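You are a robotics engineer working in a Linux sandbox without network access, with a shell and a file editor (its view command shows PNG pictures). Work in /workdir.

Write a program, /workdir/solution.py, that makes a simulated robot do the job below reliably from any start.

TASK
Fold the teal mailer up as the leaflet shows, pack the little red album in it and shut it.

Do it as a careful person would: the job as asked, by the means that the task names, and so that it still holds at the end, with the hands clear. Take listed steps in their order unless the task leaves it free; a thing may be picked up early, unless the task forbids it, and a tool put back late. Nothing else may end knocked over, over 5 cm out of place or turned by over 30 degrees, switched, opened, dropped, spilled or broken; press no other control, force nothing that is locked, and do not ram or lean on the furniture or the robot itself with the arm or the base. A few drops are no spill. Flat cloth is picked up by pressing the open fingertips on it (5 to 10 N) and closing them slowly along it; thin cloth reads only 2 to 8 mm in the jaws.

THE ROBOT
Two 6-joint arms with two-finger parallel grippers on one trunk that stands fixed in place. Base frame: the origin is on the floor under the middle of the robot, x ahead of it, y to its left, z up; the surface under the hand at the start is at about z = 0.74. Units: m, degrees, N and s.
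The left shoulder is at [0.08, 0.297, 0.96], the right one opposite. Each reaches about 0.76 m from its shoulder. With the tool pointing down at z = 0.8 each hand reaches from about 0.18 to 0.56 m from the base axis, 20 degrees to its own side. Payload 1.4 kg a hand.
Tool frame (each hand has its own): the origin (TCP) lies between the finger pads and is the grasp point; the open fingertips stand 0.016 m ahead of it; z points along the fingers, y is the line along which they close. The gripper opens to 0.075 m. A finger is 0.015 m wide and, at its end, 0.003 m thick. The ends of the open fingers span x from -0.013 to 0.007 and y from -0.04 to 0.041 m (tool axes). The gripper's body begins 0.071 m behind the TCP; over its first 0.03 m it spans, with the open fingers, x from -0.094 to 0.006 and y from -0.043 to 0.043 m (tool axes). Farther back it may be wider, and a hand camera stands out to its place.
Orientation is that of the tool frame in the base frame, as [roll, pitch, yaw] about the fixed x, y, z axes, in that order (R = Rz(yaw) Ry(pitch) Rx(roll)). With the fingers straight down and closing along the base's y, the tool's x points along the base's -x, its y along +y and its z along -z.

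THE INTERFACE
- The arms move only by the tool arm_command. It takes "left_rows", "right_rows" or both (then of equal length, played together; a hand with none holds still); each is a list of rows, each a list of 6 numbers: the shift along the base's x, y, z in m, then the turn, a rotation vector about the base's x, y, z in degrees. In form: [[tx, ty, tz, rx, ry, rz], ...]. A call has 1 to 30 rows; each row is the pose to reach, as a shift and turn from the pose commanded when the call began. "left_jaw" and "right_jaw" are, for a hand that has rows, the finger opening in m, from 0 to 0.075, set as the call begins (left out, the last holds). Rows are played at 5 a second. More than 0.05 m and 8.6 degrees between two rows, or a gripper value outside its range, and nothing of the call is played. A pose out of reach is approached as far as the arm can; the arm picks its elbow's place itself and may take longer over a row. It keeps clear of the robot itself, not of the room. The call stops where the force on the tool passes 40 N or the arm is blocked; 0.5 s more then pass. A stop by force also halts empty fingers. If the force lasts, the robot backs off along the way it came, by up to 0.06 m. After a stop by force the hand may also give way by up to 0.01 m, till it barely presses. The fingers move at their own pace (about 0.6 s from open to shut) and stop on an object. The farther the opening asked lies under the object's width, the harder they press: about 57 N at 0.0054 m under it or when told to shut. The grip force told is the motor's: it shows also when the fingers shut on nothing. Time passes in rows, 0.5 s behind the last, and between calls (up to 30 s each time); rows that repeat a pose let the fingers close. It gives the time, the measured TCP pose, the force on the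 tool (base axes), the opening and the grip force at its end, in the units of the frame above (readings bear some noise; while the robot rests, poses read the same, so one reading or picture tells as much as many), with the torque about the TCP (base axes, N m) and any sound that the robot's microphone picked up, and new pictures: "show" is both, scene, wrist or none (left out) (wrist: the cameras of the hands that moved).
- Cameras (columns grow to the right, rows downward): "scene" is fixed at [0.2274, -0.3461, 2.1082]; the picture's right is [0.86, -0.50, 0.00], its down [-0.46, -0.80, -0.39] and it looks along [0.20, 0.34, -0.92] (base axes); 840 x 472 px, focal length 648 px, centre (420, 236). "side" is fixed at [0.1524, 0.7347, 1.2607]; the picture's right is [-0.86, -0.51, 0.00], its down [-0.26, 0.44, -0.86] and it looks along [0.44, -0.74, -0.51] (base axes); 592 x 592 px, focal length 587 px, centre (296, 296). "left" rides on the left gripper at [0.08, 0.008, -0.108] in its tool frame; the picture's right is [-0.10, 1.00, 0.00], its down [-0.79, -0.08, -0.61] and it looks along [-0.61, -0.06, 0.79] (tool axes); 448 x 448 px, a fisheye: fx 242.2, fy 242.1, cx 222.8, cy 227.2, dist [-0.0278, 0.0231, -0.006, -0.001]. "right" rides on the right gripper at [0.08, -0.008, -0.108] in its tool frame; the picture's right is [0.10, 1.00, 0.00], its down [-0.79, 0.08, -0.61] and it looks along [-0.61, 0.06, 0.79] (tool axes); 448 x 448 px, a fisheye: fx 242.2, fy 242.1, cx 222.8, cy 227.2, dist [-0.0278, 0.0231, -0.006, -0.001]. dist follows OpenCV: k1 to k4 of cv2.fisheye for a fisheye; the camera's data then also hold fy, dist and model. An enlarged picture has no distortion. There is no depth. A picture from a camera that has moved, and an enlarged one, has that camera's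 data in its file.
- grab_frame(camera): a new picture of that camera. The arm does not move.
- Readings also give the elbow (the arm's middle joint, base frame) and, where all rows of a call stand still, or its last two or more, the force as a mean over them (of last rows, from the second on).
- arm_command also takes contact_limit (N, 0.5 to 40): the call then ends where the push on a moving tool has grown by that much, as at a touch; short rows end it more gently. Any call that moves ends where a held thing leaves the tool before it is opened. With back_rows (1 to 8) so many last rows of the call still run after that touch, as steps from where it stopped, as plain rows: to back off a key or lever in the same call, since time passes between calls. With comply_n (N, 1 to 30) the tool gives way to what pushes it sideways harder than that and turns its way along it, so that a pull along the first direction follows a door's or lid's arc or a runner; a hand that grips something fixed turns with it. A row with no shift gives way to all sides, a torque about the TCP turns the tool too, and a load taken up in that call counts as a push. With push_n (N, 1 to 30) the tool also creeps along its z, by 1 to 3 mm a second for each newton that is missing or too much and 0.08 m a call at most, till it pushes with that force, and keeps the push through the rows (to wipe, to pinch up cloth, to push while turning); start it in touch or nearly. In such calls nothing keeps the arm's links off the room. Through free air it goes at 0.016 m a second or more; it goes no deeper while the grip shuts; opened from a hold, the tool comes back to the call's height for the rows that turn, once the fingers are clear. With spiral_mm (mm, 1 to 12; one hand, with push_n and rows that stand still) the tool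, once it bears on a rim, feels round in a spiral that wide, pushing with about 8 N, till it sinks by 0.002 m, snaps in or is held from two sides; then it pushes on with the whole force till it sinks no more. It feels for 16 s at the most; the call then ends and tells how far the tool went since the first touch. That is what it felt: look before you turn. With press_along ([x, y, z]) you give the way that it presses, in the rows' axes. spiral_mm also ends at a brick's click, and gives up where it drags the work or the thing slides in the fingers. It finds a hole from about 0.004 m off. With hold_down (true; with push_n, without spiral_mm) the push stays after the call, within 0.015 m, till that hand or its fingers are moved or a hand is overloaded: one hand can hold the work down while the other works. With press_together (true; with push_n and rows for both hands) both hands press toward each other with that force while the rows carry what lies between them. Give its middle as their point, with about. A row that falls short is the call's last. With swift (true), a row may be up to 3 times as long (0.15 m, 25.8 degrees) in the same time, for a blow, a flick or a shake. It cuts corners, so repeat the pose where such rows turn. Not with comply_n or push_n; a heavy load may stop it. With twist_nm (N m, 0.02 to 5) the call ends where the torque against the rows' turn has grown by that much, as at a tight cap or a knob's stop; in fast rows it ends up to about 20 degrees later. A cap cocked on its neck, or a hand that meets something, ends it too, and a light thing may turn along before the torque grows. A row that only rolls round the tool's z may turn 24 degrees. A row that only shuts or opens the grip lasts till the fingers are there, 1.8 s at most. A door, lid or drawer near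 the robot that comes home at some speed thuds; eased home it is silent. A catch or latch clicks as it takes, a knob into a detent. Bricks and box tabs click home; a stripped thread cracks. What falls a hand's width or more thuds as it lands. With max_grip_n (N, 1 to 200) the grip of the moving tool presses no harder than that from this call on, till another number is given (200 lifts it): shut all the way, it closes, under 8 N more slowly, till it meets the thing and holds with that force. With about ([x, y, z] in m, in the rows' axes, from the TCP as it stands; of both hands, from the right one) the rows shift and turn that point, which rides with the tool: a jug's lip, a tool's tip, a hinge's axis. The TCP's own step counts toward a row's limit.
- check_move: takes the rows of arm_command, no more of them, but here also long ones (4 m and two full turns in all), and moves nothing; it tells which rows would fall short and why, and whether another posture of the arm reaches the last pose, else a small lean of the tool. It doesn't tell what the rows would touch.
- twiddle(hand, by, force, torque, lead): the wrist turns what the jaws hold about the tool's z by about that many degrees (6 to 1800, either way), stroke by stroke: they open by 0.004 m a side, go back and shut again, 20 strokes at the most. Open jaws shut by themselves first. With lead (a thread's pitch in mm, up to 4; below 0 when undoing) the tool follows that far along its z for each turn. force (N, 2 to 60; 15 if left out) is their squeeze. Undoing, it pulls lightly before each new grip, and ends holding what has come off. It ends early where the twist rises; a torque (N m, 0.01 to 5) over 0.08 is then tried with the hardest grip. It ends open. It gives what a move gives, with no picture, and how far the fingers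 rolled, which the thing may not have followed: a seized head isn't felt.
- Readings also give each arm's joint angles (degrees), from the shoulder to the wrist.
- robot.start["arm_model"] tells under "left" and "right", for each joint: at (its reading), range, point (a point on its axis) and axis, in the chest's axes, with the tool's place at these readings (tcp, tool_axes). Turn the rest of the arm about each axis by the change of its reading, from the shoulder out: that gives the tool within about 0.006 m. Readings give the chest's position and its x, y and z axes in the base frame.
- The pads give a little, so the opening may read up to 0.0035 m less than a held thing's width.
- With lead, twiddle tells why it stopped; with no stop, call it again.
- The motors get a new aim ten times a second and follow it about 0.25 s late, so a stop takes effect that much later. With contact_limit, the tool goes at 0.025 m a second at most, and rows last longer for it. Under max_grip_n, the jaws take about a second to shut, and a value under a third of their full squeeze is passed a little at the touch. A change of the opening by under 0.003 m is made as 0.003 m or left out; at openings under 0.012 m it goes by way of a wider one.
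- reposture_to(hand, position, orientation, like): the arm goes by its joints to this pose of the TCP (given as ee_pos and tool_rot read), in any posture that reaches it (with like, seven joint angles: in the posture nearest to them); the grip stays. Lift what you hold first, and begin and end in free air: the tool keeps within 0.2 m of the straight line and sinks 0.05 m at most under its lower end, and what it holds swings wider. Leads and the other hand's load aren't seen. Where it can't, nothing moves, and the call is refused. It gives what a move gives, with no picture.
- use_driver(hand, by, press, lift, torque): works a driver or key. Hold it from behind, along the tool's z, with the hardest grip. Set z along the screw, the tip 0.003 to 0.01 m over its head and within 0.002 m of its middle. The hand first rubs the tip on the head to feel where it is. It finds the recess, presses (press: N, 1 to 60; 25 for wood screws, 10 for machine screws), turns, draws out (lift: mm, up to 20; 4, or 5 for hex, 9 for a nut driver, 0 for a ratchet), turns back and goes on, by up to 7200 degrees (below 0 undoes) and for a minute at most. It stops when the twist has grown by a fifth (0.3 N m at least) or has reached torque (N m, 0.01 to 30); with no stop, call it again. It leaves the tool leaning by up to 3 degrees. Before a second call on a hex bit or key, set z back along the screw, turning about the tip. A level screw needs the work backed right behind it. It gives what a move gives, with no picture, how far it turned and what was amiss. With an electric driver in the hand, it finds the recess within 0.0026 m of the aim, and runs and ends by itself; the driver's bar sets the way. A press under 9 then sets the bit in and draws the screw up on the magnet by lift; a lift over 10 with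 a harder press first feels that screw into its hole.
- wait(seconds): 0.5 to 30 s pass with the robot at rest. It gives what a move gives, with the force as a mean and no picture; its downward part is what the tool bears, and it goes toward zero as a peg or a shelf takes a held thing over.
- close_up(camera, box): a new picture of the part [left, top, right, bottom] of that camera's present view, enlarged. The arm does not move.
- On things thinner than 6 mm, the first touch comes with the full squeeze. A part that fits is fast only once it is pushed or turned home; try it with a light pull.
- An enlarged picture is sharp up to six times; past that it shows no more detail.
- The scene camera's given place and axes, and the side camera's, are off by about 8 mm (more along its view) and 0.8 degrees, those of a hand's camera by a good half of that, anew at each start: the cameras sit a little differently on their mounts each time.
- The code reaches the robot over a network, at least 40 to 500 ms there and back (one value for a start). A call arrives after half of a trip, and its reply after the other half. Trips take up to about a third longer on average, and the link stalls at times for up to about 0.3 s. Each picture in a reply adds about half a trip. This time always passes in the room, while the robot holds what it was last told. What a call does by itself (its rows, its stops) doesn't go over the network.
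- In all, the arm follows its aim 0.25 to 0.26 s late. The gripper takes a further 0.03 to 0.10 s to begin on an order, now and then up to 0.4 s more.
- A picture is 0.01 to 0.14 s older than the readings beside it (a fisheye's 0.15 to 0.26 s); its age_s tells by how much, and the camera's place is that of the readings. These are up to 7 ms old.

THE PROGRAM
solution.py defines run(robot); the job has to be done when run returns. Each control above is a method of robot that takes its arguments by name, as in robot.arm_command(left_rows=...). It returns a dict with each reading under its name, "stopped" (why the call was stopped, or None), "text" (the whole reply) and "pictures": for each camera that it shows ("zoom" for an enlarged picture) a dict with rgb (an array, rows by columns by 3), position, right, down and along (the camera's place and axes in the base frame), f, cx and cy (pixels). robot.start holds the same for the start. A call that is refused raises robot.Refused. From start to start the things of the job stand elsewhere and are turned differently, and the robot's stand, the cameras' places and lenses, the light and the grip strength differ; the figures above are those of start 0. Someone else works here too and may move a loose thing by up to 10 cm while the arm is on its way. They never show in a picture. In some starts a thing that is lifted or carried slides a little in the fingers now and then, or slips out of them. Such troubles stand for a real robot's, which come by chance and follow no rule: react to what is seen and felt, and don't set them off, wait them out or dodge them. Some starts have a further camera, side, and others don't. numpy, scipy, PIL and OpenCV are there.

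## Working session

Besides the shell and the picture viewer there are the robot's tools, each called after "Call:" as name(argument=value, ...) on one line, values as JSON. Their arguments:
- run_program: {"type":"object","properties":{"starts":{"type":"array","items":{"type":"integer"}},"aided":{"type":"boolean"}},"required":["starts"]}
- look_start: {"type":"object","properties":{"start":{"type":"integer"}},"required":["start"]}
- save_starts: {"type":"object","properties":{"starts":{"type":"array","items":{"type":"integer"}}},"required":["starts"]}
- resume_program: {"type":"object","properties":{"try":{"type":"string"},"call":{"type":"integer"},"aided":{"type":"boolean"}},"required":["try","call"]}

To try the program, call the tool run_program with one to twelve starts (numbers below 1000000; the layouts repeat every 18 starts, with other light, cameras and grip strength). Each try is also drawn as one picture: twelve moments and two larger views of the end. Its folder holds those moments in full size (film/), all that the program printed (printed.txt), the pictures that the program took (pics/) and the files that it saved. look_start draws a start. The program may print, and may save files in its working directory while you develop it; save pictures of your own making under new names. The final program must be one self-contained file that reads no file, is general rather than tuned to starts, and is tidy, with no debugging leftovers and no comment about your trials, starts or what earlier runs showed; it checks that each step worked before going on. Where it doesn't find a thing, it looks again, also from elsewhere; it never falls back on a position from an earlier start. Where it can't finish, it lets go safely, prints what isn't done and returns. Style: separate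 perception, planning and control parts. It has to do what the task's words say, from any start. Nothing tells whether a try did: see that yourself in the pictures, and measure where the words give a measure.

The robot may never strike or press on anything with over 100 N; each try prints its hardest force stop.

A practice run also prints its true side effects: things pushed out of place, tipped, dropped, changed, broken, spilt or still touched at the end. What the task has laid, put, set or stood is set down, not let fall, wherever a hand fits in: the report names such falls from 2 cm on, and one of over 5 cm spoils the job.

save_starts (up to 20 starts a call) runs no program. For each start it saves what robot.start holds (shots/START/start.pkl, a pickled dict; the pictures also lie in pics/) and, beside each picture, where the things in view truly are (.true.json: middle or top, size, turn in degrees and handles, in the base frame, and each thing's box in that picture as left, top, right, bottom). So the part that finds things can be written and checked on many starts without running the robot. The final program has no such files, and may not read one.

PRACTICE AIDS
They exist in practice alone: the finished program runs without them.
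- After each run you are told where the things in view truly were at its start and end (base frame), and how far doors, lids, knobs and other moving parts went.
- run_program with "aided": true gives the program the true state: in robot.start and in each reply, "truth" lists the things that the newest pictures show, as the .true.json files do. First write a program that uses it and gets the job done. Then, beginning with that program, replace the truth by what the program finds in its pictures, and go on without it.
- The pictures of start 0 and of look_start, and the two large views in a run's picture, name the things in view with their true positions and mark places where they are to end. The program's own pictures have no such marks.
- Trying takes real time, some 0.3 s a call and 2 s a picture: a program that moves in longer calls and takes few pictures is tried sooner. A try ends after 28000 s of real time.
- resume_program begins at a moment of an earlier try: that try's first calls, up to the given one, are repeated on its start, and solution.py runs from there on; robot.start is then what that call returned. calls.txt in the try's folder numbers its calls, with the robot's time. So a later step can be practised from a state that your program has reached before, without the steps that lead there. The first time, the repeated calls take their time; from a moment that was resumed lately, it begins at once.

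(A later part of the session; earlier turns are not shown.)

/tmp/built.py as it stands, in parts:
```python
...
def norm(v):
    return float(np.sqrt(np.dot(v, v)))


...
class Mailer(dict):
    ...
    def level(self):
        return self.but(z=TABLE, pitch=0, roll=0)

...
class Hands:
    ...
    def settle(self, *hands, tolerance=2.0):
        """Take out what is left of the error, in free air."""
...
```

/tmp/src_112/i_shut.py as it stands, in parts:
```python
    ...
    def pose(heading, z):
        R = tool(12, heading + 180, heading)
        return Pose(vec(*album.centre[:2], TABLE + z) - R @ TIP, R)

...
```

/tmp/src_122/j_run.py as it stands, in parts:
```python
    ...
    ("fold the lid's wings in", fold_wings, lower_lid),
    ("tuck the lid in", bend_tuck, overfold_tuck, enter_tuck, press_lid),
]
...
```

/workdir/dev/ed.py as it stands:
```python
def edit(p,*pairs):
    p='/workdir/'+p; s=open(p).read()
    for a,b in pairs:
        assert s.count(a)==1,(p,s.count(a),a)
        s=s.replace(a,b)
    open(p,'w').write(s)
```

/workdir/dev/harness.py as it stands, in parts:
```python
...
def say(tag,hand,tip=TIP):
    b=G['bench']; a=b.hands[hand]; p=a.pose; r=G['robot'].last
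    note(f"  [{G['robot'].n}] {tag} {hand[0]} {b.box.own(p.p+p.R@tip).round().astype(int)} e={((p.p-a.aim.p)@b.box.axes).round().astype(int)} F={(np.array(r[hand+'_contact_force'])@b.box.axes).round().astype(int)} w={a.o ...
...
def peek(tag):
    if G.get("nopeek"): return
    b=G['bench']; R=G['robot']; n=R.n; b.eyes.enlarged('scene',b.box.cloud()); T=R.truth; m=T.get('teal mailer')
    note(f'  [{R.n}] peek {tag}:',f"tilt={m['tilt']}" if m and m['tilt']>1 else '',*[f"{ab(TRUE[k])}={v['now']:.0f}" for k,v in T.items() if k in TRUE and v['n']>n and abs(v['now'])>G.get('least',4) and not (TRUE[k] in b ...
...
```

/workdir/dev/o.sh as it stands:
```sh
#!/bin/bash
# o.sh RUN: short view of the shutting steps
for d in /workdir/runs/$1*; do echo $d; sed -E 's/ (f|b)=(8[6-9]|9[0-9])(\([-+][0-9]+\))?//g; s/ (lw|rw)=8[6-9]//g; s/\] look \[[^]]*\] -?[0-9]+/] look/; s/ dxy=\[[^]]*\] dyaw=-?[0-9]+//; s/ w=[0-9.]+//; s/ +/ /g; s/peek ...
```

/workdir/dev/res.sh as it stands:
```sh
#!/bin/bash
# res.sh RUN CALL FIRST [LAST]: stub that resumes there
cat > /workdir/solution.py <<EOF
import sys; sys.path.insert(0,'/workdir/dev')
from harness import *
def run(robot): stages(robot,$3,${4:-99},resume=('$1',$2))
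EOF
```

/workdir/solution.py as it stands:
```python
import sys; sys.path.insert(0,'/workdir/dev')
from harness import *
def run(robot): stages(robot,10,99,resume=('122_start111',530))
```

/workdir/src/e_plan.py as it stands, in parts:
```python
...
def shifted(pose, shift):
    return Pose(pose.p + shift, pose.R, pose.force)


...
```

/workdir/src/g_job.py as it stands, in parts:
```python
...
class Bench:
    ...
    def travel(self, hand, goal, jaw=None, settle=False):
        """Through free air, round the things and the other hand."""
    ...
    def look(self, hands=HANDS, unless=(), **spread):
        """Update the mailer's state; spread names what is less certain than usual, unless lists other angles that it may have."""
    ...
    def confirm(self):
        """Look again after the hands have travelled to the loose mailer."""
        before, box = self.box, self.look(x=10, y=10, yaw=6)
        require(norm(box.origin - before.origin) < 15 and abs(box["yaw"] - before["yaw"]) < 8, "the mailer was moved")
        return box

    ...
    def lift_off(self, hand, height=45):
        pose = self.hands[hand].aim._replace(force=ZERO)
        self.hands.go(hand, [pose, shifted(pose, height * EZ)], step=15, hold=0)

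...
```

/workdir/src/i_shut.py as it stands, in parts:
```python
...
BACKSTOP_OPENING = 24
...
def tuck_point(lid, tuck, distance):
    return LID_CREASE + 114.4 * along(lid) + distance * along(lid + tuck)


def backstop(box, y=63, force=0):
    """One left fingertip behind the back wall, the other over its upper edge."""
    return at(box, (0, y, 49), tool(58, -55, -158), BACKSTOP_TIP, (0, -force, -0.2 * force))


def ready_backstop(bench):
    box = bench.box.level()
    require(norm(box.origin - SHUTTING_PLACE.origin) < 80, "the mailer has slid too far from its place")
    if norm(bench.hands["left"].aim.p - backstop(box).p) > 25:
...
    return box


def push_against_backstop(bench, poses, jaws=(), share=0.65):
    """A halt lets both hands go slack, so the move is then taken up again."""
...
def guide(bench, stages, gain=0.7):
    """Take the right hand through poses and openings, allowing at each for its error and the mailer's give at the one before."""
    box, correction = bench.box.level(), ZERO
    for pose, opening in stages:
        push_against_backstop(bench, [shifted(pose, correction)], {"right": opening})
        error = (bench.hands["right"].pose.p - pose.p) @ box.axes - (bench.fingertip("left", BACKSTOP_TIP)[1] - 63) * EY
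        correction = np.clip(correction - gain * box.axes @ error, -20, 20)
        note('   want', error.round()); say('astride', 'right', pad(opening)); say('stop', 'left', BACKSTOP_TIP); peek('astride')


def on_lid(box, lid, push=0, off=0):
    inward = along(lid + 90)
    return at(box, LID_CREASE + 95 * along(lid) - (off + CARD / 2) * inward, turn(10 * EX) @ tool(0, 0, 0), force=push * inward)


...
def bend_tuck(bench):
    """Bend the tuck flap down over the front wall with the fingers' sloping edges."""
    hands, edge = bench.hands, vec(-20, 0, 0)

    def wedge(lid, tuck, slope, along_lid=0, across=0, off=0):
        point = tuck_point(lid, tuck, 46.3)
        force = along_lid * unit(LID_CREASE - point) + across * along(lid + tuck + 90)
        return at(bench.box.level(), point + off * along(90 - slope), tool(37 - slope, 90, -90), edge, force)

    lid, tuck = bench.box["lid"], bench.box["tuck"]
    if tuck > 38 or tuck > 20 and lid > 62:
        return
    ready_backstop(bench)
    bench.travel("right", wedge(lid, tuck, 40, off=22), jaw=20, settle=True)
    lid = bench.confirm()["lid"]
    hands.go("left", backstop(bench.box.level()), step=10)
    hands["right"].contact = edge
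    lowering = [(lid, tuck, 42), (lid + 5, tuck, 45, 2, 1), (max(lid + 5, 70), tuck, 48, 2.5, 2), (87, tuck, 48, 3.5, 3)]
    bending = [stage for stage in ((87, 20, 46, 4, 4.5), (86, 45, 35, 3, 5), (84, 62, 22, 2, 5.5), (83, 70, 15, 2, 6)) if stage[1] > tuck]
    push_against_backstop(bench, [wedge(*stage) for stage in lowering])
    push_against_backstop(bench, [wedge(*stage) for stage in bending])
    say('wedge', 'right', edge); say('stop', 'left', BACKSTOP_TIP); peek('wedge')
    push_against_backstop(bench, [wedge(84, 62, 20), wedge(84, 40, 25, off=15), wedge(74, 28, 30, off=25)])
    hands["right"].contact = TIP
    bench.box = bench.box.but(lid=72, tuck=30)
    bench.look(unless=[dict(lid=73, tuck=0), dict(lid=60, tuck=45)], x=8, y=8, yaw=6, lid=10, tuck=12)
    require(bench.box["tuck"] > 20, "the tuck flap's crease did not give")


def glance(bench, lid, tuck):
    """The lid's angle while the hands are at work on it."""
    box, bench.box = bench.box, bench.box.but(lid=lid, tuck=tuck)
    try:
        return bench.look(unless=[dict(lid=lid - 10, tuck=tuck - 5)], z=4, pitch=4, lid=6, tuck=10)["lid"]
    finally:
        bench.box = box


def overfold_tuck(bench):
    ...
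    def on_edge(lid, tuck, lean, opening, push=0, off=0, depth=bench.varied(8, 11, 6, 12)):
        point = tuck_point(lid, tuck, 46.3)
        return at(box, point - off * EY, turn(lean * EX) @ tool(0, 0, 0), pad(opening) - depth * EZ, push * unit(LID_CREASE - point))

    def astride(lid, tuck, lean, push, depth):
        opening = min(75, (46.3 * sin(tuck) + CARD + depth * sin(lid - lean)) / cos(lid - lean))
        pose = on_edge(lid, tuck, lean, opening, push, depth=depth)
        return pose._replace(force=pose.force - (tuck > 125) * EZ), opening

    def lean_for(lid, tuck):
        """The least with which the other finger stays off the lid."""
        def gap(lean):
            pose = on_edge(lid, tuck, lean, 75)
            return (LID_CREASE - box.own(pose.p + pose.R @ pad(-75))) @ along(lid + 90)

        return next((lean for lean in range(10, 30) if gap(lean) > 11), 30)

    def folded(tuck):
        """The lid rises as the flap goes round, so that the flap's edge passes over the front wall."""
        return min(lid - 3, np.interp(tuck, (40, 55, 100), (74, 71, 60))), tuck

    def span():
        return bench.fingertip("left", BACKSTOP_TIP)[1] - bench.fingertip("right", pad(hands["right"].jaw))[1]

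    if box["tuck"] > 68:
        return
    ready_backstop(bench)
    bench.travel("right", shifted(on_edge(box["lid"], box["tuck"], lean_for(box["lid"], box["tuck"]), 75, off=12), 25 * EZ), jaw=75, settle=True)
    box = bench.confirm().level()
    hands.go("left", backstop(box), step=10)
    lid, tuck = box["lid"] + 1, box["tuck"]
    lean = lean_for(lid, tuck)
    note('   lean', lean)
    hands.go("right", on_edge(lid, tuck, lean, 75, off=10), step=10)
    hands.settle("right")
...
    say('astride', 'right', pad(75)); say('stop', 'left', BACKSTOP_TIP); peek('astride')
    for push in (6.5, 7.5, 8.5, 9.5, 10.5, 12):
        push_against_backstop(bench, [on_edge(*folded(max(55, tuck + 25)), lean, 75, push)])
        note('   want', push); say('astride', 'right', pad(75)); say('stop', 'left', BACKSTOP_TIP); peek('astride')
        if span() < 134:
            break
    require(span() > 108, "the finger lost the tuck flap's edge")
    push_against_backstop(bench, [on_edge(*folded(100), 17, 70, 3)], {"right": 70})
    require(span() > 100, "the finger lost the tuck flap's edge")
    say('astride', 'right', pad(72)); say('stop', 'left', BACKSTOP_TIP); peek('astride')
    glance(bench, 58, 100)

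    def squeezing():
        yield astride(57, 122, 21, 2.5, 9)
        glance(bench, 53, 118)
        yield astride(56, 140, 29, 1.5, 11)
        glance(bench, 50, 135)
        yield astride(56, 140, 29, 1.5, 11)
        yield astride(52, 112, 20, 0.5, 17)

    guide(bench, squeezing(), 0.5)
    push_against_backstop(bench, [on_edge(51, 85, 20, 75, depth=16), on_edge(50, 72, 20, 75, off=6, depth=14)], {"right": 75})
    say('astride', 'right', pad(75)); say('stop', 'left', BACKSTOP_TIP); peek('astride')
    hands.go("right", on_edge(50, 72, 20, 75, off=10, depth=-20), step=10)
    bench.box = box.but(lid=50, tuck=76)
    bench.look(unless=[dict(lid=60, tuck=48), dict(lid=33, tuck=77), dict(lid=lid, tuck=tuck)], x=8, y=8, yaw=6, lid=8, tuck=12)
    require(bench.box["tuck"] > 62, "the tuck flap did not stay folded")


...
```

```bash
cd /workdir && python - <<'E'
import sys; sys.path.insert(0,'dev')
from ed import edit
edit('src/i_shut.py',
('''    if norm(bench.hands["left"].aim.p - backstop(box).p) > 25:
        bench.travel("left", shifted(backstop(box, 78), 5 * EZ), jaw=BACKSTOP_OPENING, settle=True)
    return box
''','''    off, ready = norm(bench.hands["left"].pose.p - backstop(box).p), shifted(backstop(box, 78), 5 * EZ)
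    if off > 30:
        bench.travel("left", ready, jaw=BACKSTOP_OPENING, settle=True)
    elif off > 6:
        bench.hands.go("left", ready, BACKSTOP_OPENING)
        bench.hands.settle("left")
'''),
('''    if tuck > 38 or tuck > 20 and lid > 62:
''','''    if tuck > 20:
'''),
('''def glance(bench, lid, tuck):
''','''def lower_tuck_edge(bench):
    """Press the lid down until the tuck flap's edge stands only a little above the front wall."""
    for height in (55, 42, 30):
        box = bench.box.level()
        if box["tuck"] > 68 or tuck_point(box["lid"], box["tuck"], 46.3)[2] < 88:
            return
        low = next((lid for lid in range(50, 87) if tuck_point(lid, box["tuck"], 46.3)[2] < height), 87)
        bench.travel("right", on_lid(box, box["lid"], off=20), jaw=0, settle=True)
        box = bench.confirm().level()
        bench.hands.go("right", [on_lid(box, lid, push) for lid, push in zip(np.linspace(box["lid"], low, 3), (0, 1, 1.5))], step=8, hold=8)
        say('press', 'right'); peek('press')
        bench.lift_off("right", 60)
        bench.box = box.but(lid=low - 8)
        bench.look(unless=[dict(lid=box["lid"])], x=8, y=8, yaw=4, lid=8)


def glance(bench, lid, tuck):
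'''),
('''    for push in (6.5, 7.5, 8.5, 9.5, 10.5, 12):
''','''    for push in (6.5, 7.5, 8.5, 9.5, 10.5, 12):
        if span() < 134:
            break
'''),
('''peek('astride')
        if span() < 134:
            break
''','''peek('astride')
'''),
('''    glance(bench, 58, 100)

    def squeezing():
        yield astride(57, 122, 21, 2.5, 9)
        glance(bench, 53, 118)
        yield astride(56, 140, 29, 1.5, 11)
        glance(bench, 50, 135)
        yield astride(56, 140, 29, 1.5, 11)
        yield astride(52, 112, 20, 0.5, 17)

''',''),
('''    def span():
''','''    def squeezing():
        """It is cut short if the lid rises so far that its wings might come out."""
        if glance(bench, 58, 100) > 49:
            yield astride(57, 122, 21, 2.5, 9)
            if glance(bench, 53, 118) > 46:
                yield astride(56, 138, 29, 1.5, 11)
                yield astride(56, 138, 29, 1.5, 11)
                yield astride(52, 112, 20, 0.5, 17)

    def span():
'''))
edit('src/j_run.py',('bend_tuck, overfold_tuck','bend_tuck, lower_tuck_edge, overfold_tuck'))
E
dev/res.sh 122_start111 575 10
```

```text
(no output)
```

Call:
resume_program(try="122_start111", call=575, aided=true)

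```text
start 111: the program ran to its end; ended at 1138 s after 213 calls; force stops 0; side effects: none; picture: runs/129_start111/film.png
truly, at the start (base frame, m): teal mailer middle [0.402, 0.168, 0.741], turned -118.0 degrees; little red album middle [0.428, -0.156, 0.751], turned 89.0 degrees; teal mailer inside top [0.405, 0.166, 0.743], turned -118.0 degrees; teal mailer right inner wall middle [0.316, 0.01, 0.741], turned to 0.0 degrees (shut 90.0, open 0.0); teal mailer right wall top middle [0.33, 0.036, 0.741], turned to 0.0 degrees (shut 90.0, open 0.0); teal mailer front wall middle [0.327, 0.208, 0.741], turned to 0.0 degrees (shut 90.0, open 0.0); teal mailer right back ear middle [0.42, 0.026, 0.741], turned to 0.0 degrees (shut 90.0, open 0.0); teal mailer right outer wall middle [0.344, 0.062, 0.741], turned to -0.0 degrees (shut 90.0, open 0.0); teal mailer left front ear middle [0.383, 0.31, 0.741], turned to -0.0 degrees (shut 90.0, open 0.0); teal mailer right front ear middle [0.272, 0.106, 0.741], turned to -0.0 degrees (shut 90.0, open 0.0); teal mailer right lid wing middle [0.504, -0.003, 0.741], turned to 0.0 degrees (shut 90.0, open 0.0); teal mailer left outer wall middle [0.459, 0.273, 0.741], turned to -0.0 degrees (shut 90.0, open 0.0); teal mailer left wall top middle [0.473, 0.3, 0.741], turned to 0.0 degrees (shut 90.0, open 0.0); teal mailer back wall middle [0.477, 0.127, 0.741], turned to -0.0 degrees (shut 90.0, open 0.0); teal mailer left inner wall middle [0.487, 0.325, 0.741], turned to 0.0 degrees (shut 90.0, open 0.0); teal mailer left back ear middle [0.531, 0.23, 0.741], turned to 0.0 degrees (shut 90.0, open 0.0)
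truly, at the end (base frame, m): teal mailer middle [0.392, -0.035, 0.741], turned -41.0 degrees; little red album middle [0.406, -0.035, 0.754], turned -131.0 degrees; teal mailer inside top [0.395, -0.032, 0.743], turned -41.0 degrees; teal mailer tuck flap middle [0.359, -0.073, 0.864], turned to 57.0 degrees (shut 90.0, open 0.0); teal mailer front wall middle [0.353, -0.079, 0.768], turned to 90.5 degrees (shut 90.0, open 0.0); teal mailer right lid wing middle [0.455, -0.089, 0.819], turned to 87.1 degrees (shut 90.0, open 0.0); teal mailer right wall top middle [0.46, -0.095, 0.794], turned to 90.6 degrees (shut 90.0, open 0.0); teal mailer right outer wall middle [0.462, -0.097, 0.768], turned to 89.5 degrees (shut 90.0, open 0.0); teal mailer right inner wall middle [0.457, -0.092, 0.768], turned to 88.7 degrees (shut 90.0, open 0.0); teal mailer left back ear middle [0.346, 0.049, 0.766], turned to 89.5 degrees (shut 90.0, open 0.0); teal mailer left lid wing middle [0.331, 0.021, 0.819], turned to 87.1 degrees (shut 90.0, open 0.0); teal mailer lid middle [0.402, -0.024, 0.832], turned to 48.1 degrees (shut 90.0, open 0.0); teal mailer left wall top middle [0.324, 0.024, 0.795], turned to 87.9 degrees (shut 90.0, open 0.0); teal mailer left outer wall middle [0.322, 0.027, 0.768], turned to 89.5 degrees (shut 90.0, open 0.0); teal mailer left inner wall middle [0.327, 0.022, 0.769], turned to 91.4 degrees (shut 90.0, open 0.0)
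truly, parts that move: teal mailer right inner wall turns from 90 (shut) to 0 (open) degrees: 0 at the start, 0 to 88.7 on the way, 88.7 at the end; teal mailer right wall top turns from 90 (shut) to 0 (open) degrees: 0 at the start, 0 to 90.6 on the way, 90.6 at the end; teal mailer front wall turns from 90 (shut) to 0 (open) degrees: 0 at the start, 0 to 90.8 on the way, 90.5 at the end; teal mailer right back ear turns from 90 (shut) to 0 (open) degrees: 0 at the start, 0 to 0 on the way, 0 at the end; teal mailer right outer wall turns from 90 (shut) to 0 (open) degrees: -0 at the start, -0 to 89.5 on the way, 89.5 at the end; teal mailer left front ear turns from 90 (shut) to 0 (open) degrees: -0 at the start, -0 to -0 on the way, -0 at the end; teal mailer right front ear turns from 90 (shut) to 0 (open) degrees: -0 at the start, -0 to 89.5 on the way, 89.5 at the end; teal mailer right lid wing turns from 90 (shut) to 0 (open) degrees: 0 at the start, 0 to 88.4 on the way, 87.1 at the end
```

```bash
cd /workdir && N=40 dev/o.sh 129; dev/res.sh 122_start111 593 10
```

```text
/workdir/runs/129_start111
=== bend_tuck done at call 575
 look z1 p-0 r0 n638 b4 | tilt=0(-3) t=52 l=56
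 press r [ 0 -33 80] e=[0 0 2]  t=52 l=74
 look z0 p0 r0 n643 b2 | tilt=0(-3) t=52 l=74
=== lower_tuck_edge done at call 591
 look z0 p-0 r0 n654 b1 | tilt=0 t=52 l=74
 lean 30
 astride r [ -4 -52 72] e=[-4 24 17] stop l [-4 54 44]  t=68 l=48
SETBACK overfold_tuck the finger lost the tuck flap's edge
 look z1 p0 r-0 n556 b1 | tilt=0(-12) t=57 l=48(+3)
=== recover done at call 616
 look z1 p-0 r-0 n626 b4 | tilt=0(-12) t=57 l=48(+4)
 press r [ -1 -32 81] e=[-1 1 1]  t=57 l=74
 look z1 p-0 r0 n580 b2 | tilt=0(-13) t=57 l=74(+3)
=== lower_tuck_edge done at call 629
 look z1 p-1 r0 n615 b1 | tilt=0(-13) t=57 l=74(+4)
 lean 30
 astride r [ -2 -47 70] e=[-3 25 19] stop l [-3 57 45]  t=66 l=48
SETBACK overfold_tuck the finger lost the tuck flap's edge
 look z1 p-0 r-0 n553 b1 | tilt=0(-3) t=57 l=48(+3)
=== recover done at call 657
 look z1 p-1 r-0 n636 b4 | tilt=0(-3) t=57 l=48(+4)
 press r [ -2 -34 79] e=[-2 -1 -1]  t=57 l=75
 look z1 p-0 r0 n517 b2 | tilt=0(-4) t=57 l=75(+3)
=== lower_tuck_edge done at call 671
 look z1 p-1 r0 n591 b1 | tilt=0(-4) t=57 l=75(+3)
 lean 30
 astride r [ 2 -53 72] e=[ 2 22 17] stop l [-3 61 44]  t=70 l=51
SETBACK overfold_tuck the finger lost the tuck flap's edge
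 look z-1 p-0 r-0 n374 b3 | tilt=0 lw=85 t=57(-6) l=40(+6) rw=85(+4)
=== recover done at call 696
 look z0 p-0 r0 n462 b5 | tilt=0 lw=85 t=57 l=40 rw=85(+5)
 press r [ 2 -34 80] e=[ 2 -1 1]  t=57 l=75
 look z1 p-0 r0 n473 b1 | tilt=0 t=57 l=75
=== lower_tuck_edge done at call 712
 look z1 p-1 r0 n541 b1 | tilt=0 t=57(-3) l=75
 lean 30
 astride r [ 2 -53 67] e=[ 2 20 16] stop l [-3 59 44]  t=74 l=52
 astride r [ 1 -39 63] e=[ 1 13 9] stop l [-3 62 46]  tilt=2 t=89 l=43
 look z3 p-3 r0 n445 b2 | tilt=2 t=89 l=43(+5)
```

Call:
resume_program(try="122_start111", call=593, aided=true)

```text
start 111: the program ran to its end; ended at 956 s after 87 calls; force stops 0; side effects: none; picture: runs/130_start111/film.png
truly, at the start (base frame, m): teal mailer middle [0.402, 0.168, 0.741], turned -118.0 degrees; little red album middle [0.428, -0.156, 0.751], turned 89.0 degrees; teal mailer inside top [0.405, 0.166, 0.743], turned -118.0 degrees; teal mailer right inner wall middle [0.316, 0.01, 0.741], turned to 0.0 degrees (shut 90.0, open 0.0); teal mailer right wall top middle [0.33, 0.036, 0.741], turned to 0.0 degrees (shut 90.0, open 0.0); teal mailer front wall middle [0.327, 0.208, 0.741], turned to 0.0 degrees (shut 90.0, open 0.0); teal mailer right back ear middle [0.42, 0.026, 0.741], turned to 0.0 degrees (shut 90.0, open 0.0); teal mailer right outer wall middle [0.344, 0.062, 0.741], turned to -0.0 degrees (shut 90.0, open 0.0); teal mailer left front ear middle [0.383, 0.31, 0.741], turned to -0.0 degrees (shut 90.0, open 0.0); teal mailer right front ear middle [0.272, 0.106, 0.741], turned to -0.0 degrees (shut 90.0, open 0.0); teal mailer right lid wing middle [0.504, -0.003, 0.741], turned to 0.0 degrees (shut 90.0, open 0.0); teal mailer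 left outer wall middle [0.459, 0.273, 0.741], turned to -0.0 degrees (shut 90.0, open 0.0); teal mailer left wall top middle [0.473, 0.3, 0.741], turned to 0.0 degrees (shut 90.0, open 0.0); teal mailer back wall middle [0.477, 0.127, 0.741], turned to -0.0 degrees (shut 90.0, open 0.0); teal mailer left inner wall middle [0.487, 0.325, 0.741], turned to 0.0 degrees (shut 90.0, open 0.0); teal mailer left back ear middle [0.531, 0.23, 0.741], turned to 0.0 degrees (shut 90.0, open 0.0)
truly, at the end (base frame, m): teal mailer middle [0.425, 0.026, 0.741], turned -41.0 degrees; teal mailer inside top [0.428, 0.029, 0.743], turned -41.0 degrees; teal mailer left wall top middle [0.358, 0.085, 0.795], turned to 87.8 degrees (shut 90.0, open 0.0); teal mailer left outer wall middle [0.355, 0.088, 0.768], turned to 89.5 degrees (shut 90.0, open 0.0); teal mailer left inner wall middle [0.361, 0.083, 0.769], turned to 91.4 degrees (shut 90.0, open 0.0); teal mailer left lid wing middle [0.364, 0.08, 0.773], turned to 88.8 degrees (shut 90.0, open 0.0); teal mailer front wall middle [0.386, -0.019, 0.768], turned to 89.6 degrees (shut 90.0, open 0.0); teal mailer tuck flap middle [0.388, -0.016, 0.767], turned to 88.0 degrees (shut 90.0, open 0.0); teal mailer back wall middle [0.464, 0.07, 0.768], turned to 90.9 degrees (shut 90.0, open 0.0); teal mailer lid middle [0.426, 0.026, 0.792], turned to 91.5 degrees (shut 90.0, open 0.0); teal mailer right wall top middle [0.493, -0.034, 0.795], turned to 90.5 degrees (shut 90.0, open 0.0)
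truly, parts that move: teal mailer right inner wall turns from 90 (shut) to 0 (open) degrees: 0 at the start, 0 to 88.7 on the way, 88.7 at the end; teal mailer right wall top turns from 90 (shut) to 0 (open) degrees: 0 at the start, 0 to 90.6 on the way, 90.5 at the end; teal mailer front wall turns from 90 (shut) to 0 (open) degrees: 0 at the start, 0 to 91.6 on the way, 89.6 at the end; teal mailer right back ear turns from 90 (shut) to 0 (open) degrees: 0 at the start, 0 to 0 on the way, 0 at the end; teal mailer right outer wall turns from 90 (shut) to 0 (open) degrees: -0 at the start, -0 to 89.5 on the way, 89.5 at the end; teal mailer left front ear turns from 90 (shut) to 0 (open) degrees: -0 at the start, -0 to -0 on the way, -0 at the end; teal mailer right front ear turns from 90 (shut) to 0 (open) degrees: -0 at the start, -0 to 89.5 on the way, 89.5 at the end; teal mailer right lid wing turns from 90 (shut) to 0 (open) degrees: 0 at the start, 0 to 88.8 on the way, 88.8 at the end
```

```bash
cd /workdir && N=40 dev/o.sh 130
```

```text
/workdir/runs/130_start111
=== bend_tuck done at call 593
 look z0 p-1 r0 n650 b1 | tilt=0 l=77 t=57
 lean 30
 astride r [ -1 -57 66] e=[-1 18 11] stop l [-1 59 43]  l=55 t=95
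 astride r [ -1 -49 63] e=[-1 6 4] stop l [-1 59 44]  l=51 t=108
 look z1 p-1 r0 n519 b4 | tilt=0 l=51 t=108(+3)
 astride r [ 0 -32 66] e=[0 3 4] stop l [-1 60 45]  l=47 t=120
 look z1 p-0 r0 n521 b3 | tilt=0 l=47 t=120(+3)
 astride r [ 0 -14 69] e=[0 8 8] stop l [-2 58 47]  l=38 t=130 lw=85 rw=85
 astride r [ 0 -14 68] e=[-1 13 10] stop l [-2 57 47]  l=38 t=129 lw=85 rw=85
 astride r [ -1 -38 63] e=[-2 12 8] stop l [-1 58 47]  l=38 t=73 lw=85 rw=85
 astride r [ -1 -71 90] e=[-1 -1 1] stop l [-1 58 47]  l=39 t=73 lw=85 rw=85
 look z1 p-0 r-0 n667 b2 | tilt=0 l=39 t=73 lw=85 rw=85(+4)
=== overfold_tuck done at call 634
 look z1 p0 r-0 n581 b2 | tilt=0 l=39 t=73 lw=85 rw=85(+5)
 flap r [ 2 -42 91] e=[1 2 4] stop l [-1 60 42]  l=55 t=121
 astride r [ 2 -47 80] e=[ 1 -3 -2] stop l [-2 61 42]  l=59 t=115
 astride r [ 2 -47 77] e=[ 2 -2 1] stop l [-2 61 42]  l=61 t=115
 astride r [ 2 -48 72] e=[ 3 -1 4] stop l [-2 61 42]  l=65 t=116
 astride r [ 1 -51 63] e=[3 0 4] stop l [-2 61 42]  l=72 t=114
 astride r [ 2 -52 56] e=[5 0 4] stop l [-1 61 42]  l=76 t=111
 astride r [ 2 -52 55] e=[5 1 4] stop l [-1 61 42]  l=77 t=111
 open r [ 2 -72 61] e=[0 3 3]  l=77 t=100
 look z1 p-0 r-0 n530 b1 | tilt=0 l=77 t=100(+7)(-3)
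=== enter_tuck done at call 663
 look z1 p0 r-0 n567 b3 | tilt=0 l=77 t=100(+7)(-3)
 press r [ -1 -39 51] e=[-1 -3 -5]  l=92 t=88
 look z1 p-0 r0 n513 b1 | tilt=0 l=92 t=88(-3)
=== press_lid done at call 680
```

```bash
cd /workdir && python - <<'E'
import sys; sys.path.insert(0,'dev')
from ed import edit
edit('src/i_shut.py',
('for height in (55, 42, 30):','for height in (74, 62, 50):'),
('bench.box = box.but(lid=low - 8)','bench.box = box.but(lid=low - 3)'),
('''    lean = lean_for(lid, tuck)
''','''    lean, stiffness = lean_for(lid, tuck), np.interp(tuck, (32, 55), (1, 0.45))
'''),
('''    push_against_backstop(bench, [on_edge(lid, tuck, lean, 75, off=-3), on_edge(lid, tuck, lean, 75, 2), on_edge(*folded(tuck + 12), lean - 2, 75, 5)])
''','''    push_against_backstop(bench, [on_edge(lid, tuck, lean, 75, off=-3), on_edge(lid, tuck, lean, 75, 2 * stiffness),
                                  on_edge(*folded(tuck + 12), lean - 2, 75, 5 * stiffness)])
'''),
('lean, 75, push)])','lean, 75, push * stiffness)])'),
('next((lean for lean in range(10, 30) if gap(lean) > 11), 30)','next((lean for lean in range(10, 24) if gap(lean) > 10), 24)'),
)
E
dev/res.sh 122_start111 575 10
```

```text
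(no output)
```

Call:
resume_program(try="122_start111", call=575, aided=true)

```text
start 111: the program ran to its end; ended at 943 s after 98 calls; force stops 0; side effects: none; picture: runs/131_start111/film.png
truly, at the start (base frame, m): teal mailer middle [0.402, 0.168, 0.741], turned -118.0 degrees; little red album middle [0.428, -0.156, 0.751], turned 89.0 degrees; teal mailer inside top [0.405, 0.166, 0.743], turned -118.0 degrees; teal mailer right inner wall middle [0.316, 0.01, 0.741], turned to 0.0 degrees (shut 90.0, open 0.0); teal mailer right wall top middle [0.33, 0.036, 0.741], turned to 0.0 degrees (shut 90.0, open 0.0); teal mailer front wall middle [0.327, 0.208, 0.741], turned to 0.0 degrees (shut 90.0, open 0.0); teal mailer right back ear middle [0.42, 0.026, 0.741], turned to 0.0 degrees (shut 90.0, open 0.0); teal mailer right outer wall middle [0.344, 0.062, 0.741], turned to -0.0 degrees (shut 90.0, open 0.0); teal mailer left front ear middle [0.383, 0.31, 0.741], turned to -0.0 degrees (shut 90.0, open 0.0); teal mailer right front ear middle [0.272, 0.106, 0.741], turned to -0.0 degrees (shut 90.0, open 0.0); teal mailer right lid wing middle [0.504, -0.003, 0.741], turned to 0.0 degrees (shut 90.0, open 0.0); teal mailer left outer wall middle [0.459, 0.273, 0.741], turned to -0.0 degrees (shut 90.0, open 0.0); teal mailer left wall top middle [0.473, 0.3, 0.741], turned to 0.0 degrees (shut 90.0, open 0.0); teal mailer back wall middle [0.477, 0.127, 0.741], turned to -0.0 degrees (shut 90.0, open 0.0); teal mailer left inner wall middle [0.487, 0.325, 0.741], turned to 0.0 degrees (shut 90.0, open 0.0); teal mailer left back ear middle [0.531, 0.23, 0.741], turned to 0.0 degrees (shut 90.0, open 0.0)
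truly, at the end (base frame, m): teal mailer middle [0.427, 0.035, 0.741], turned -45.0 degrees; teal mailer inside top [0.43, 0.038, 0.743], turned -45.0 degrees; teal mailer left wall top middle [0.364, 0.099, 0.795], turned to 87.7 degrees (shut 90.0, open 0.0); teal mailer left outer wall middle [0.362, 0.102, 0.768], turned to 89.5 degrees (shut 90.0, open 0.0); teal mailer left inner wall middle [0.367, 0.097, 0.769], turned to 91.5 degrees (shut 90.0, open 0.0); teal mailer left lid wing middle [0.369, 0.094, 0.773], turned to 88.8 degrees (shut 90.0, open 0.0); teal mailer back wall middle [0.469, 0.076, 0.768], turned to 91.1 degrees (shut 90.0, open 0.0); teal mailer right front ear middle [0.467, -0.052, 0.767], turned to 89.5 degrees (shut 90.0, open 0.0); teal mailer lid middle [0.428, 0.036, 0.792], turned to 91.2 degrees (shut 90.0, open 0.0); teal mailer front wall middle [0.385, -0.007, 0.768], turned to 89.4 degrees (shut 90.0, open 0.0); teal mailer tuck flap middle [0.387, -0.004, 0.767], turned to 88.3 degrees (shut 90.0, open 0.0); teal mailer right wall top middle [0.491, -0.029, 0.795], turned to 90.5 degrees (shut 90.0, open 0.0)
truly, parts that move: teal mailer right inner wall turns from 90 (shut) to 0 (open) degrees: 0 at the start, 0 to 88.8 on the way, 88.8 at the end; teal mailer right wall top turns from 90 (shut) to 0 (open) degrees: 0 at the start, 0 to 90.6 on the way, 90.5 at the end; teal mailer front wall turns from 90 (shut) to 0 (open) degrees: 0 at the start, 0 to 90.8 on the way, 89.4 at the end; teal mailer right back ear turns from 90 (shut) to 0 (open) degrees: 0 at the start, 0 to 0 on the way, 0 at the end; teal mailer right outer wall turns from 90 (shut) to 0 (open) degrees: -0 at the start, -0 to 89.5 on the way, 89.5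 at the end; teal mailer left front ear turns from 90 (shut) to 0 (open) degrees: -0 at the start, -0 to 89.5 on the way, 89.5 at the end; teal mailer right front ear turns from 90 (shut) to 0 (open) degrees: -0 at the start, -0 to 89.5 on the way, 89.5 at the end; teal mailer right lid wing turns from 90 (shut) to 0 (open) degrees: 0 at the start, 0 to 88.8 on the way, 88.8 at the end
```

```bash
cd /workdir && N=24 dev/o.sh 131; grep "===" runs/129_start111/notes.txt | tr '\n' ';' | sed 's/=== //g;s/ done at call//g'; dev/res.sh 129_start111 616 10
```

```text
/workdir/runs/131_start111
=== bend_tuck done at call 575
 look z1 p-0 r-0 n634 b4 | tilt=0 t=52 l=56
 press r [ 0 -31 87] e=[ 0 -1 -3]  t=52 l=70
 look z1 p0 r0 n600 b2 | tilt=0(-3) t=52 l=70
=== lower_tuck_edge done at call 590
 look z0 p-0 r0 n663 b1 | tilt=0 t=52 l=70
 lean 24
 astride r [ -2 -68 63] e=[-1 10 6] stop l [-3 61 41]  t=81 l=59
 astride r [ -1 -50 63] e=[-1 5 4] stop l [-3 63 43]  tilt=3 t=103 l=56
 look z3 p-2 r0 n497 b3 | tilt=2 t=103 l=56
 astride r [ -1 -33 67] e=[-1 2 5] stop l [-3 62 45]  t=123 l=50
 look z1 p-0 r0 n548 b3 | tilt=0 t=123 l=50
 astride r [ 0 -15 67] e=[-1 5 6] stop l [-2 62 45]  t=136 l=46
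 astride r [ -1 -15 67] e=[-1 8 8] stop l [-2 62 45]  t=136 l=46
 astride r [ -1 -35 62] e=[-2 9 5] stop l [-2 62 46]  t=104 l=43
 astride r [ -1 -69 90] e=[0 0 0] stop l [-2 62 46]  t=77 l=43
 look z1 p-0 r-0 n656 b2 | tilt=0 t=77 l=43
=== overfold_tuck done at call 628
 look z1 p-0 r-0 n652 b1 | tilt=0 t=77 l=43(+3)
 flap r [ 1 -40 91] e=[0 3 3] stop l [-2 60 42]  t=122 l=53
 astride r [ 1 -45 82] e=[ 1 -1 1] stop l [-2 61 42]  t=118 l=57
 astride r [ 1 -46 77] e=[1 1 4] stop l [-2 61 43]  t=118 l=60
 astride r [ 1 -49 69] e=[2 2 4] stop l [-2 61 43]  t=117 l=66
 astride r [ 1 -51 62] e=[2 2 5] stop l [-2 61 43]  t=115 l=71
bend_tuck 575;lower_tuck_edge 591;recover 616;lower_tuck_edge 629;recover 657;lower_tuck_edge 671;recover 696;lower_tuck_edge 712;recover 752;lower_tuck_edge 766;
```

```bash
cd /workdir && python - <<'E'
import sys; sys.path.insert(0,'dev')
from ed import edit
edit('src/i_shut.py',('glance(bench, 58, 100) > 49','glance(bench, 58, 100) > 46'))
E
cp /tmp/stub.py solution.py; cat solution.py; rm -rf /tmp/src_132; cp -r src /tmp/src_132; df -h /workdir | tail -1
```

```text
import sys; sys.path.insert(0,'/workdir/dev')
from harness import *
def run(robot): stages(robot)
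/dev/vda        252G   16G   66G  19% /
```

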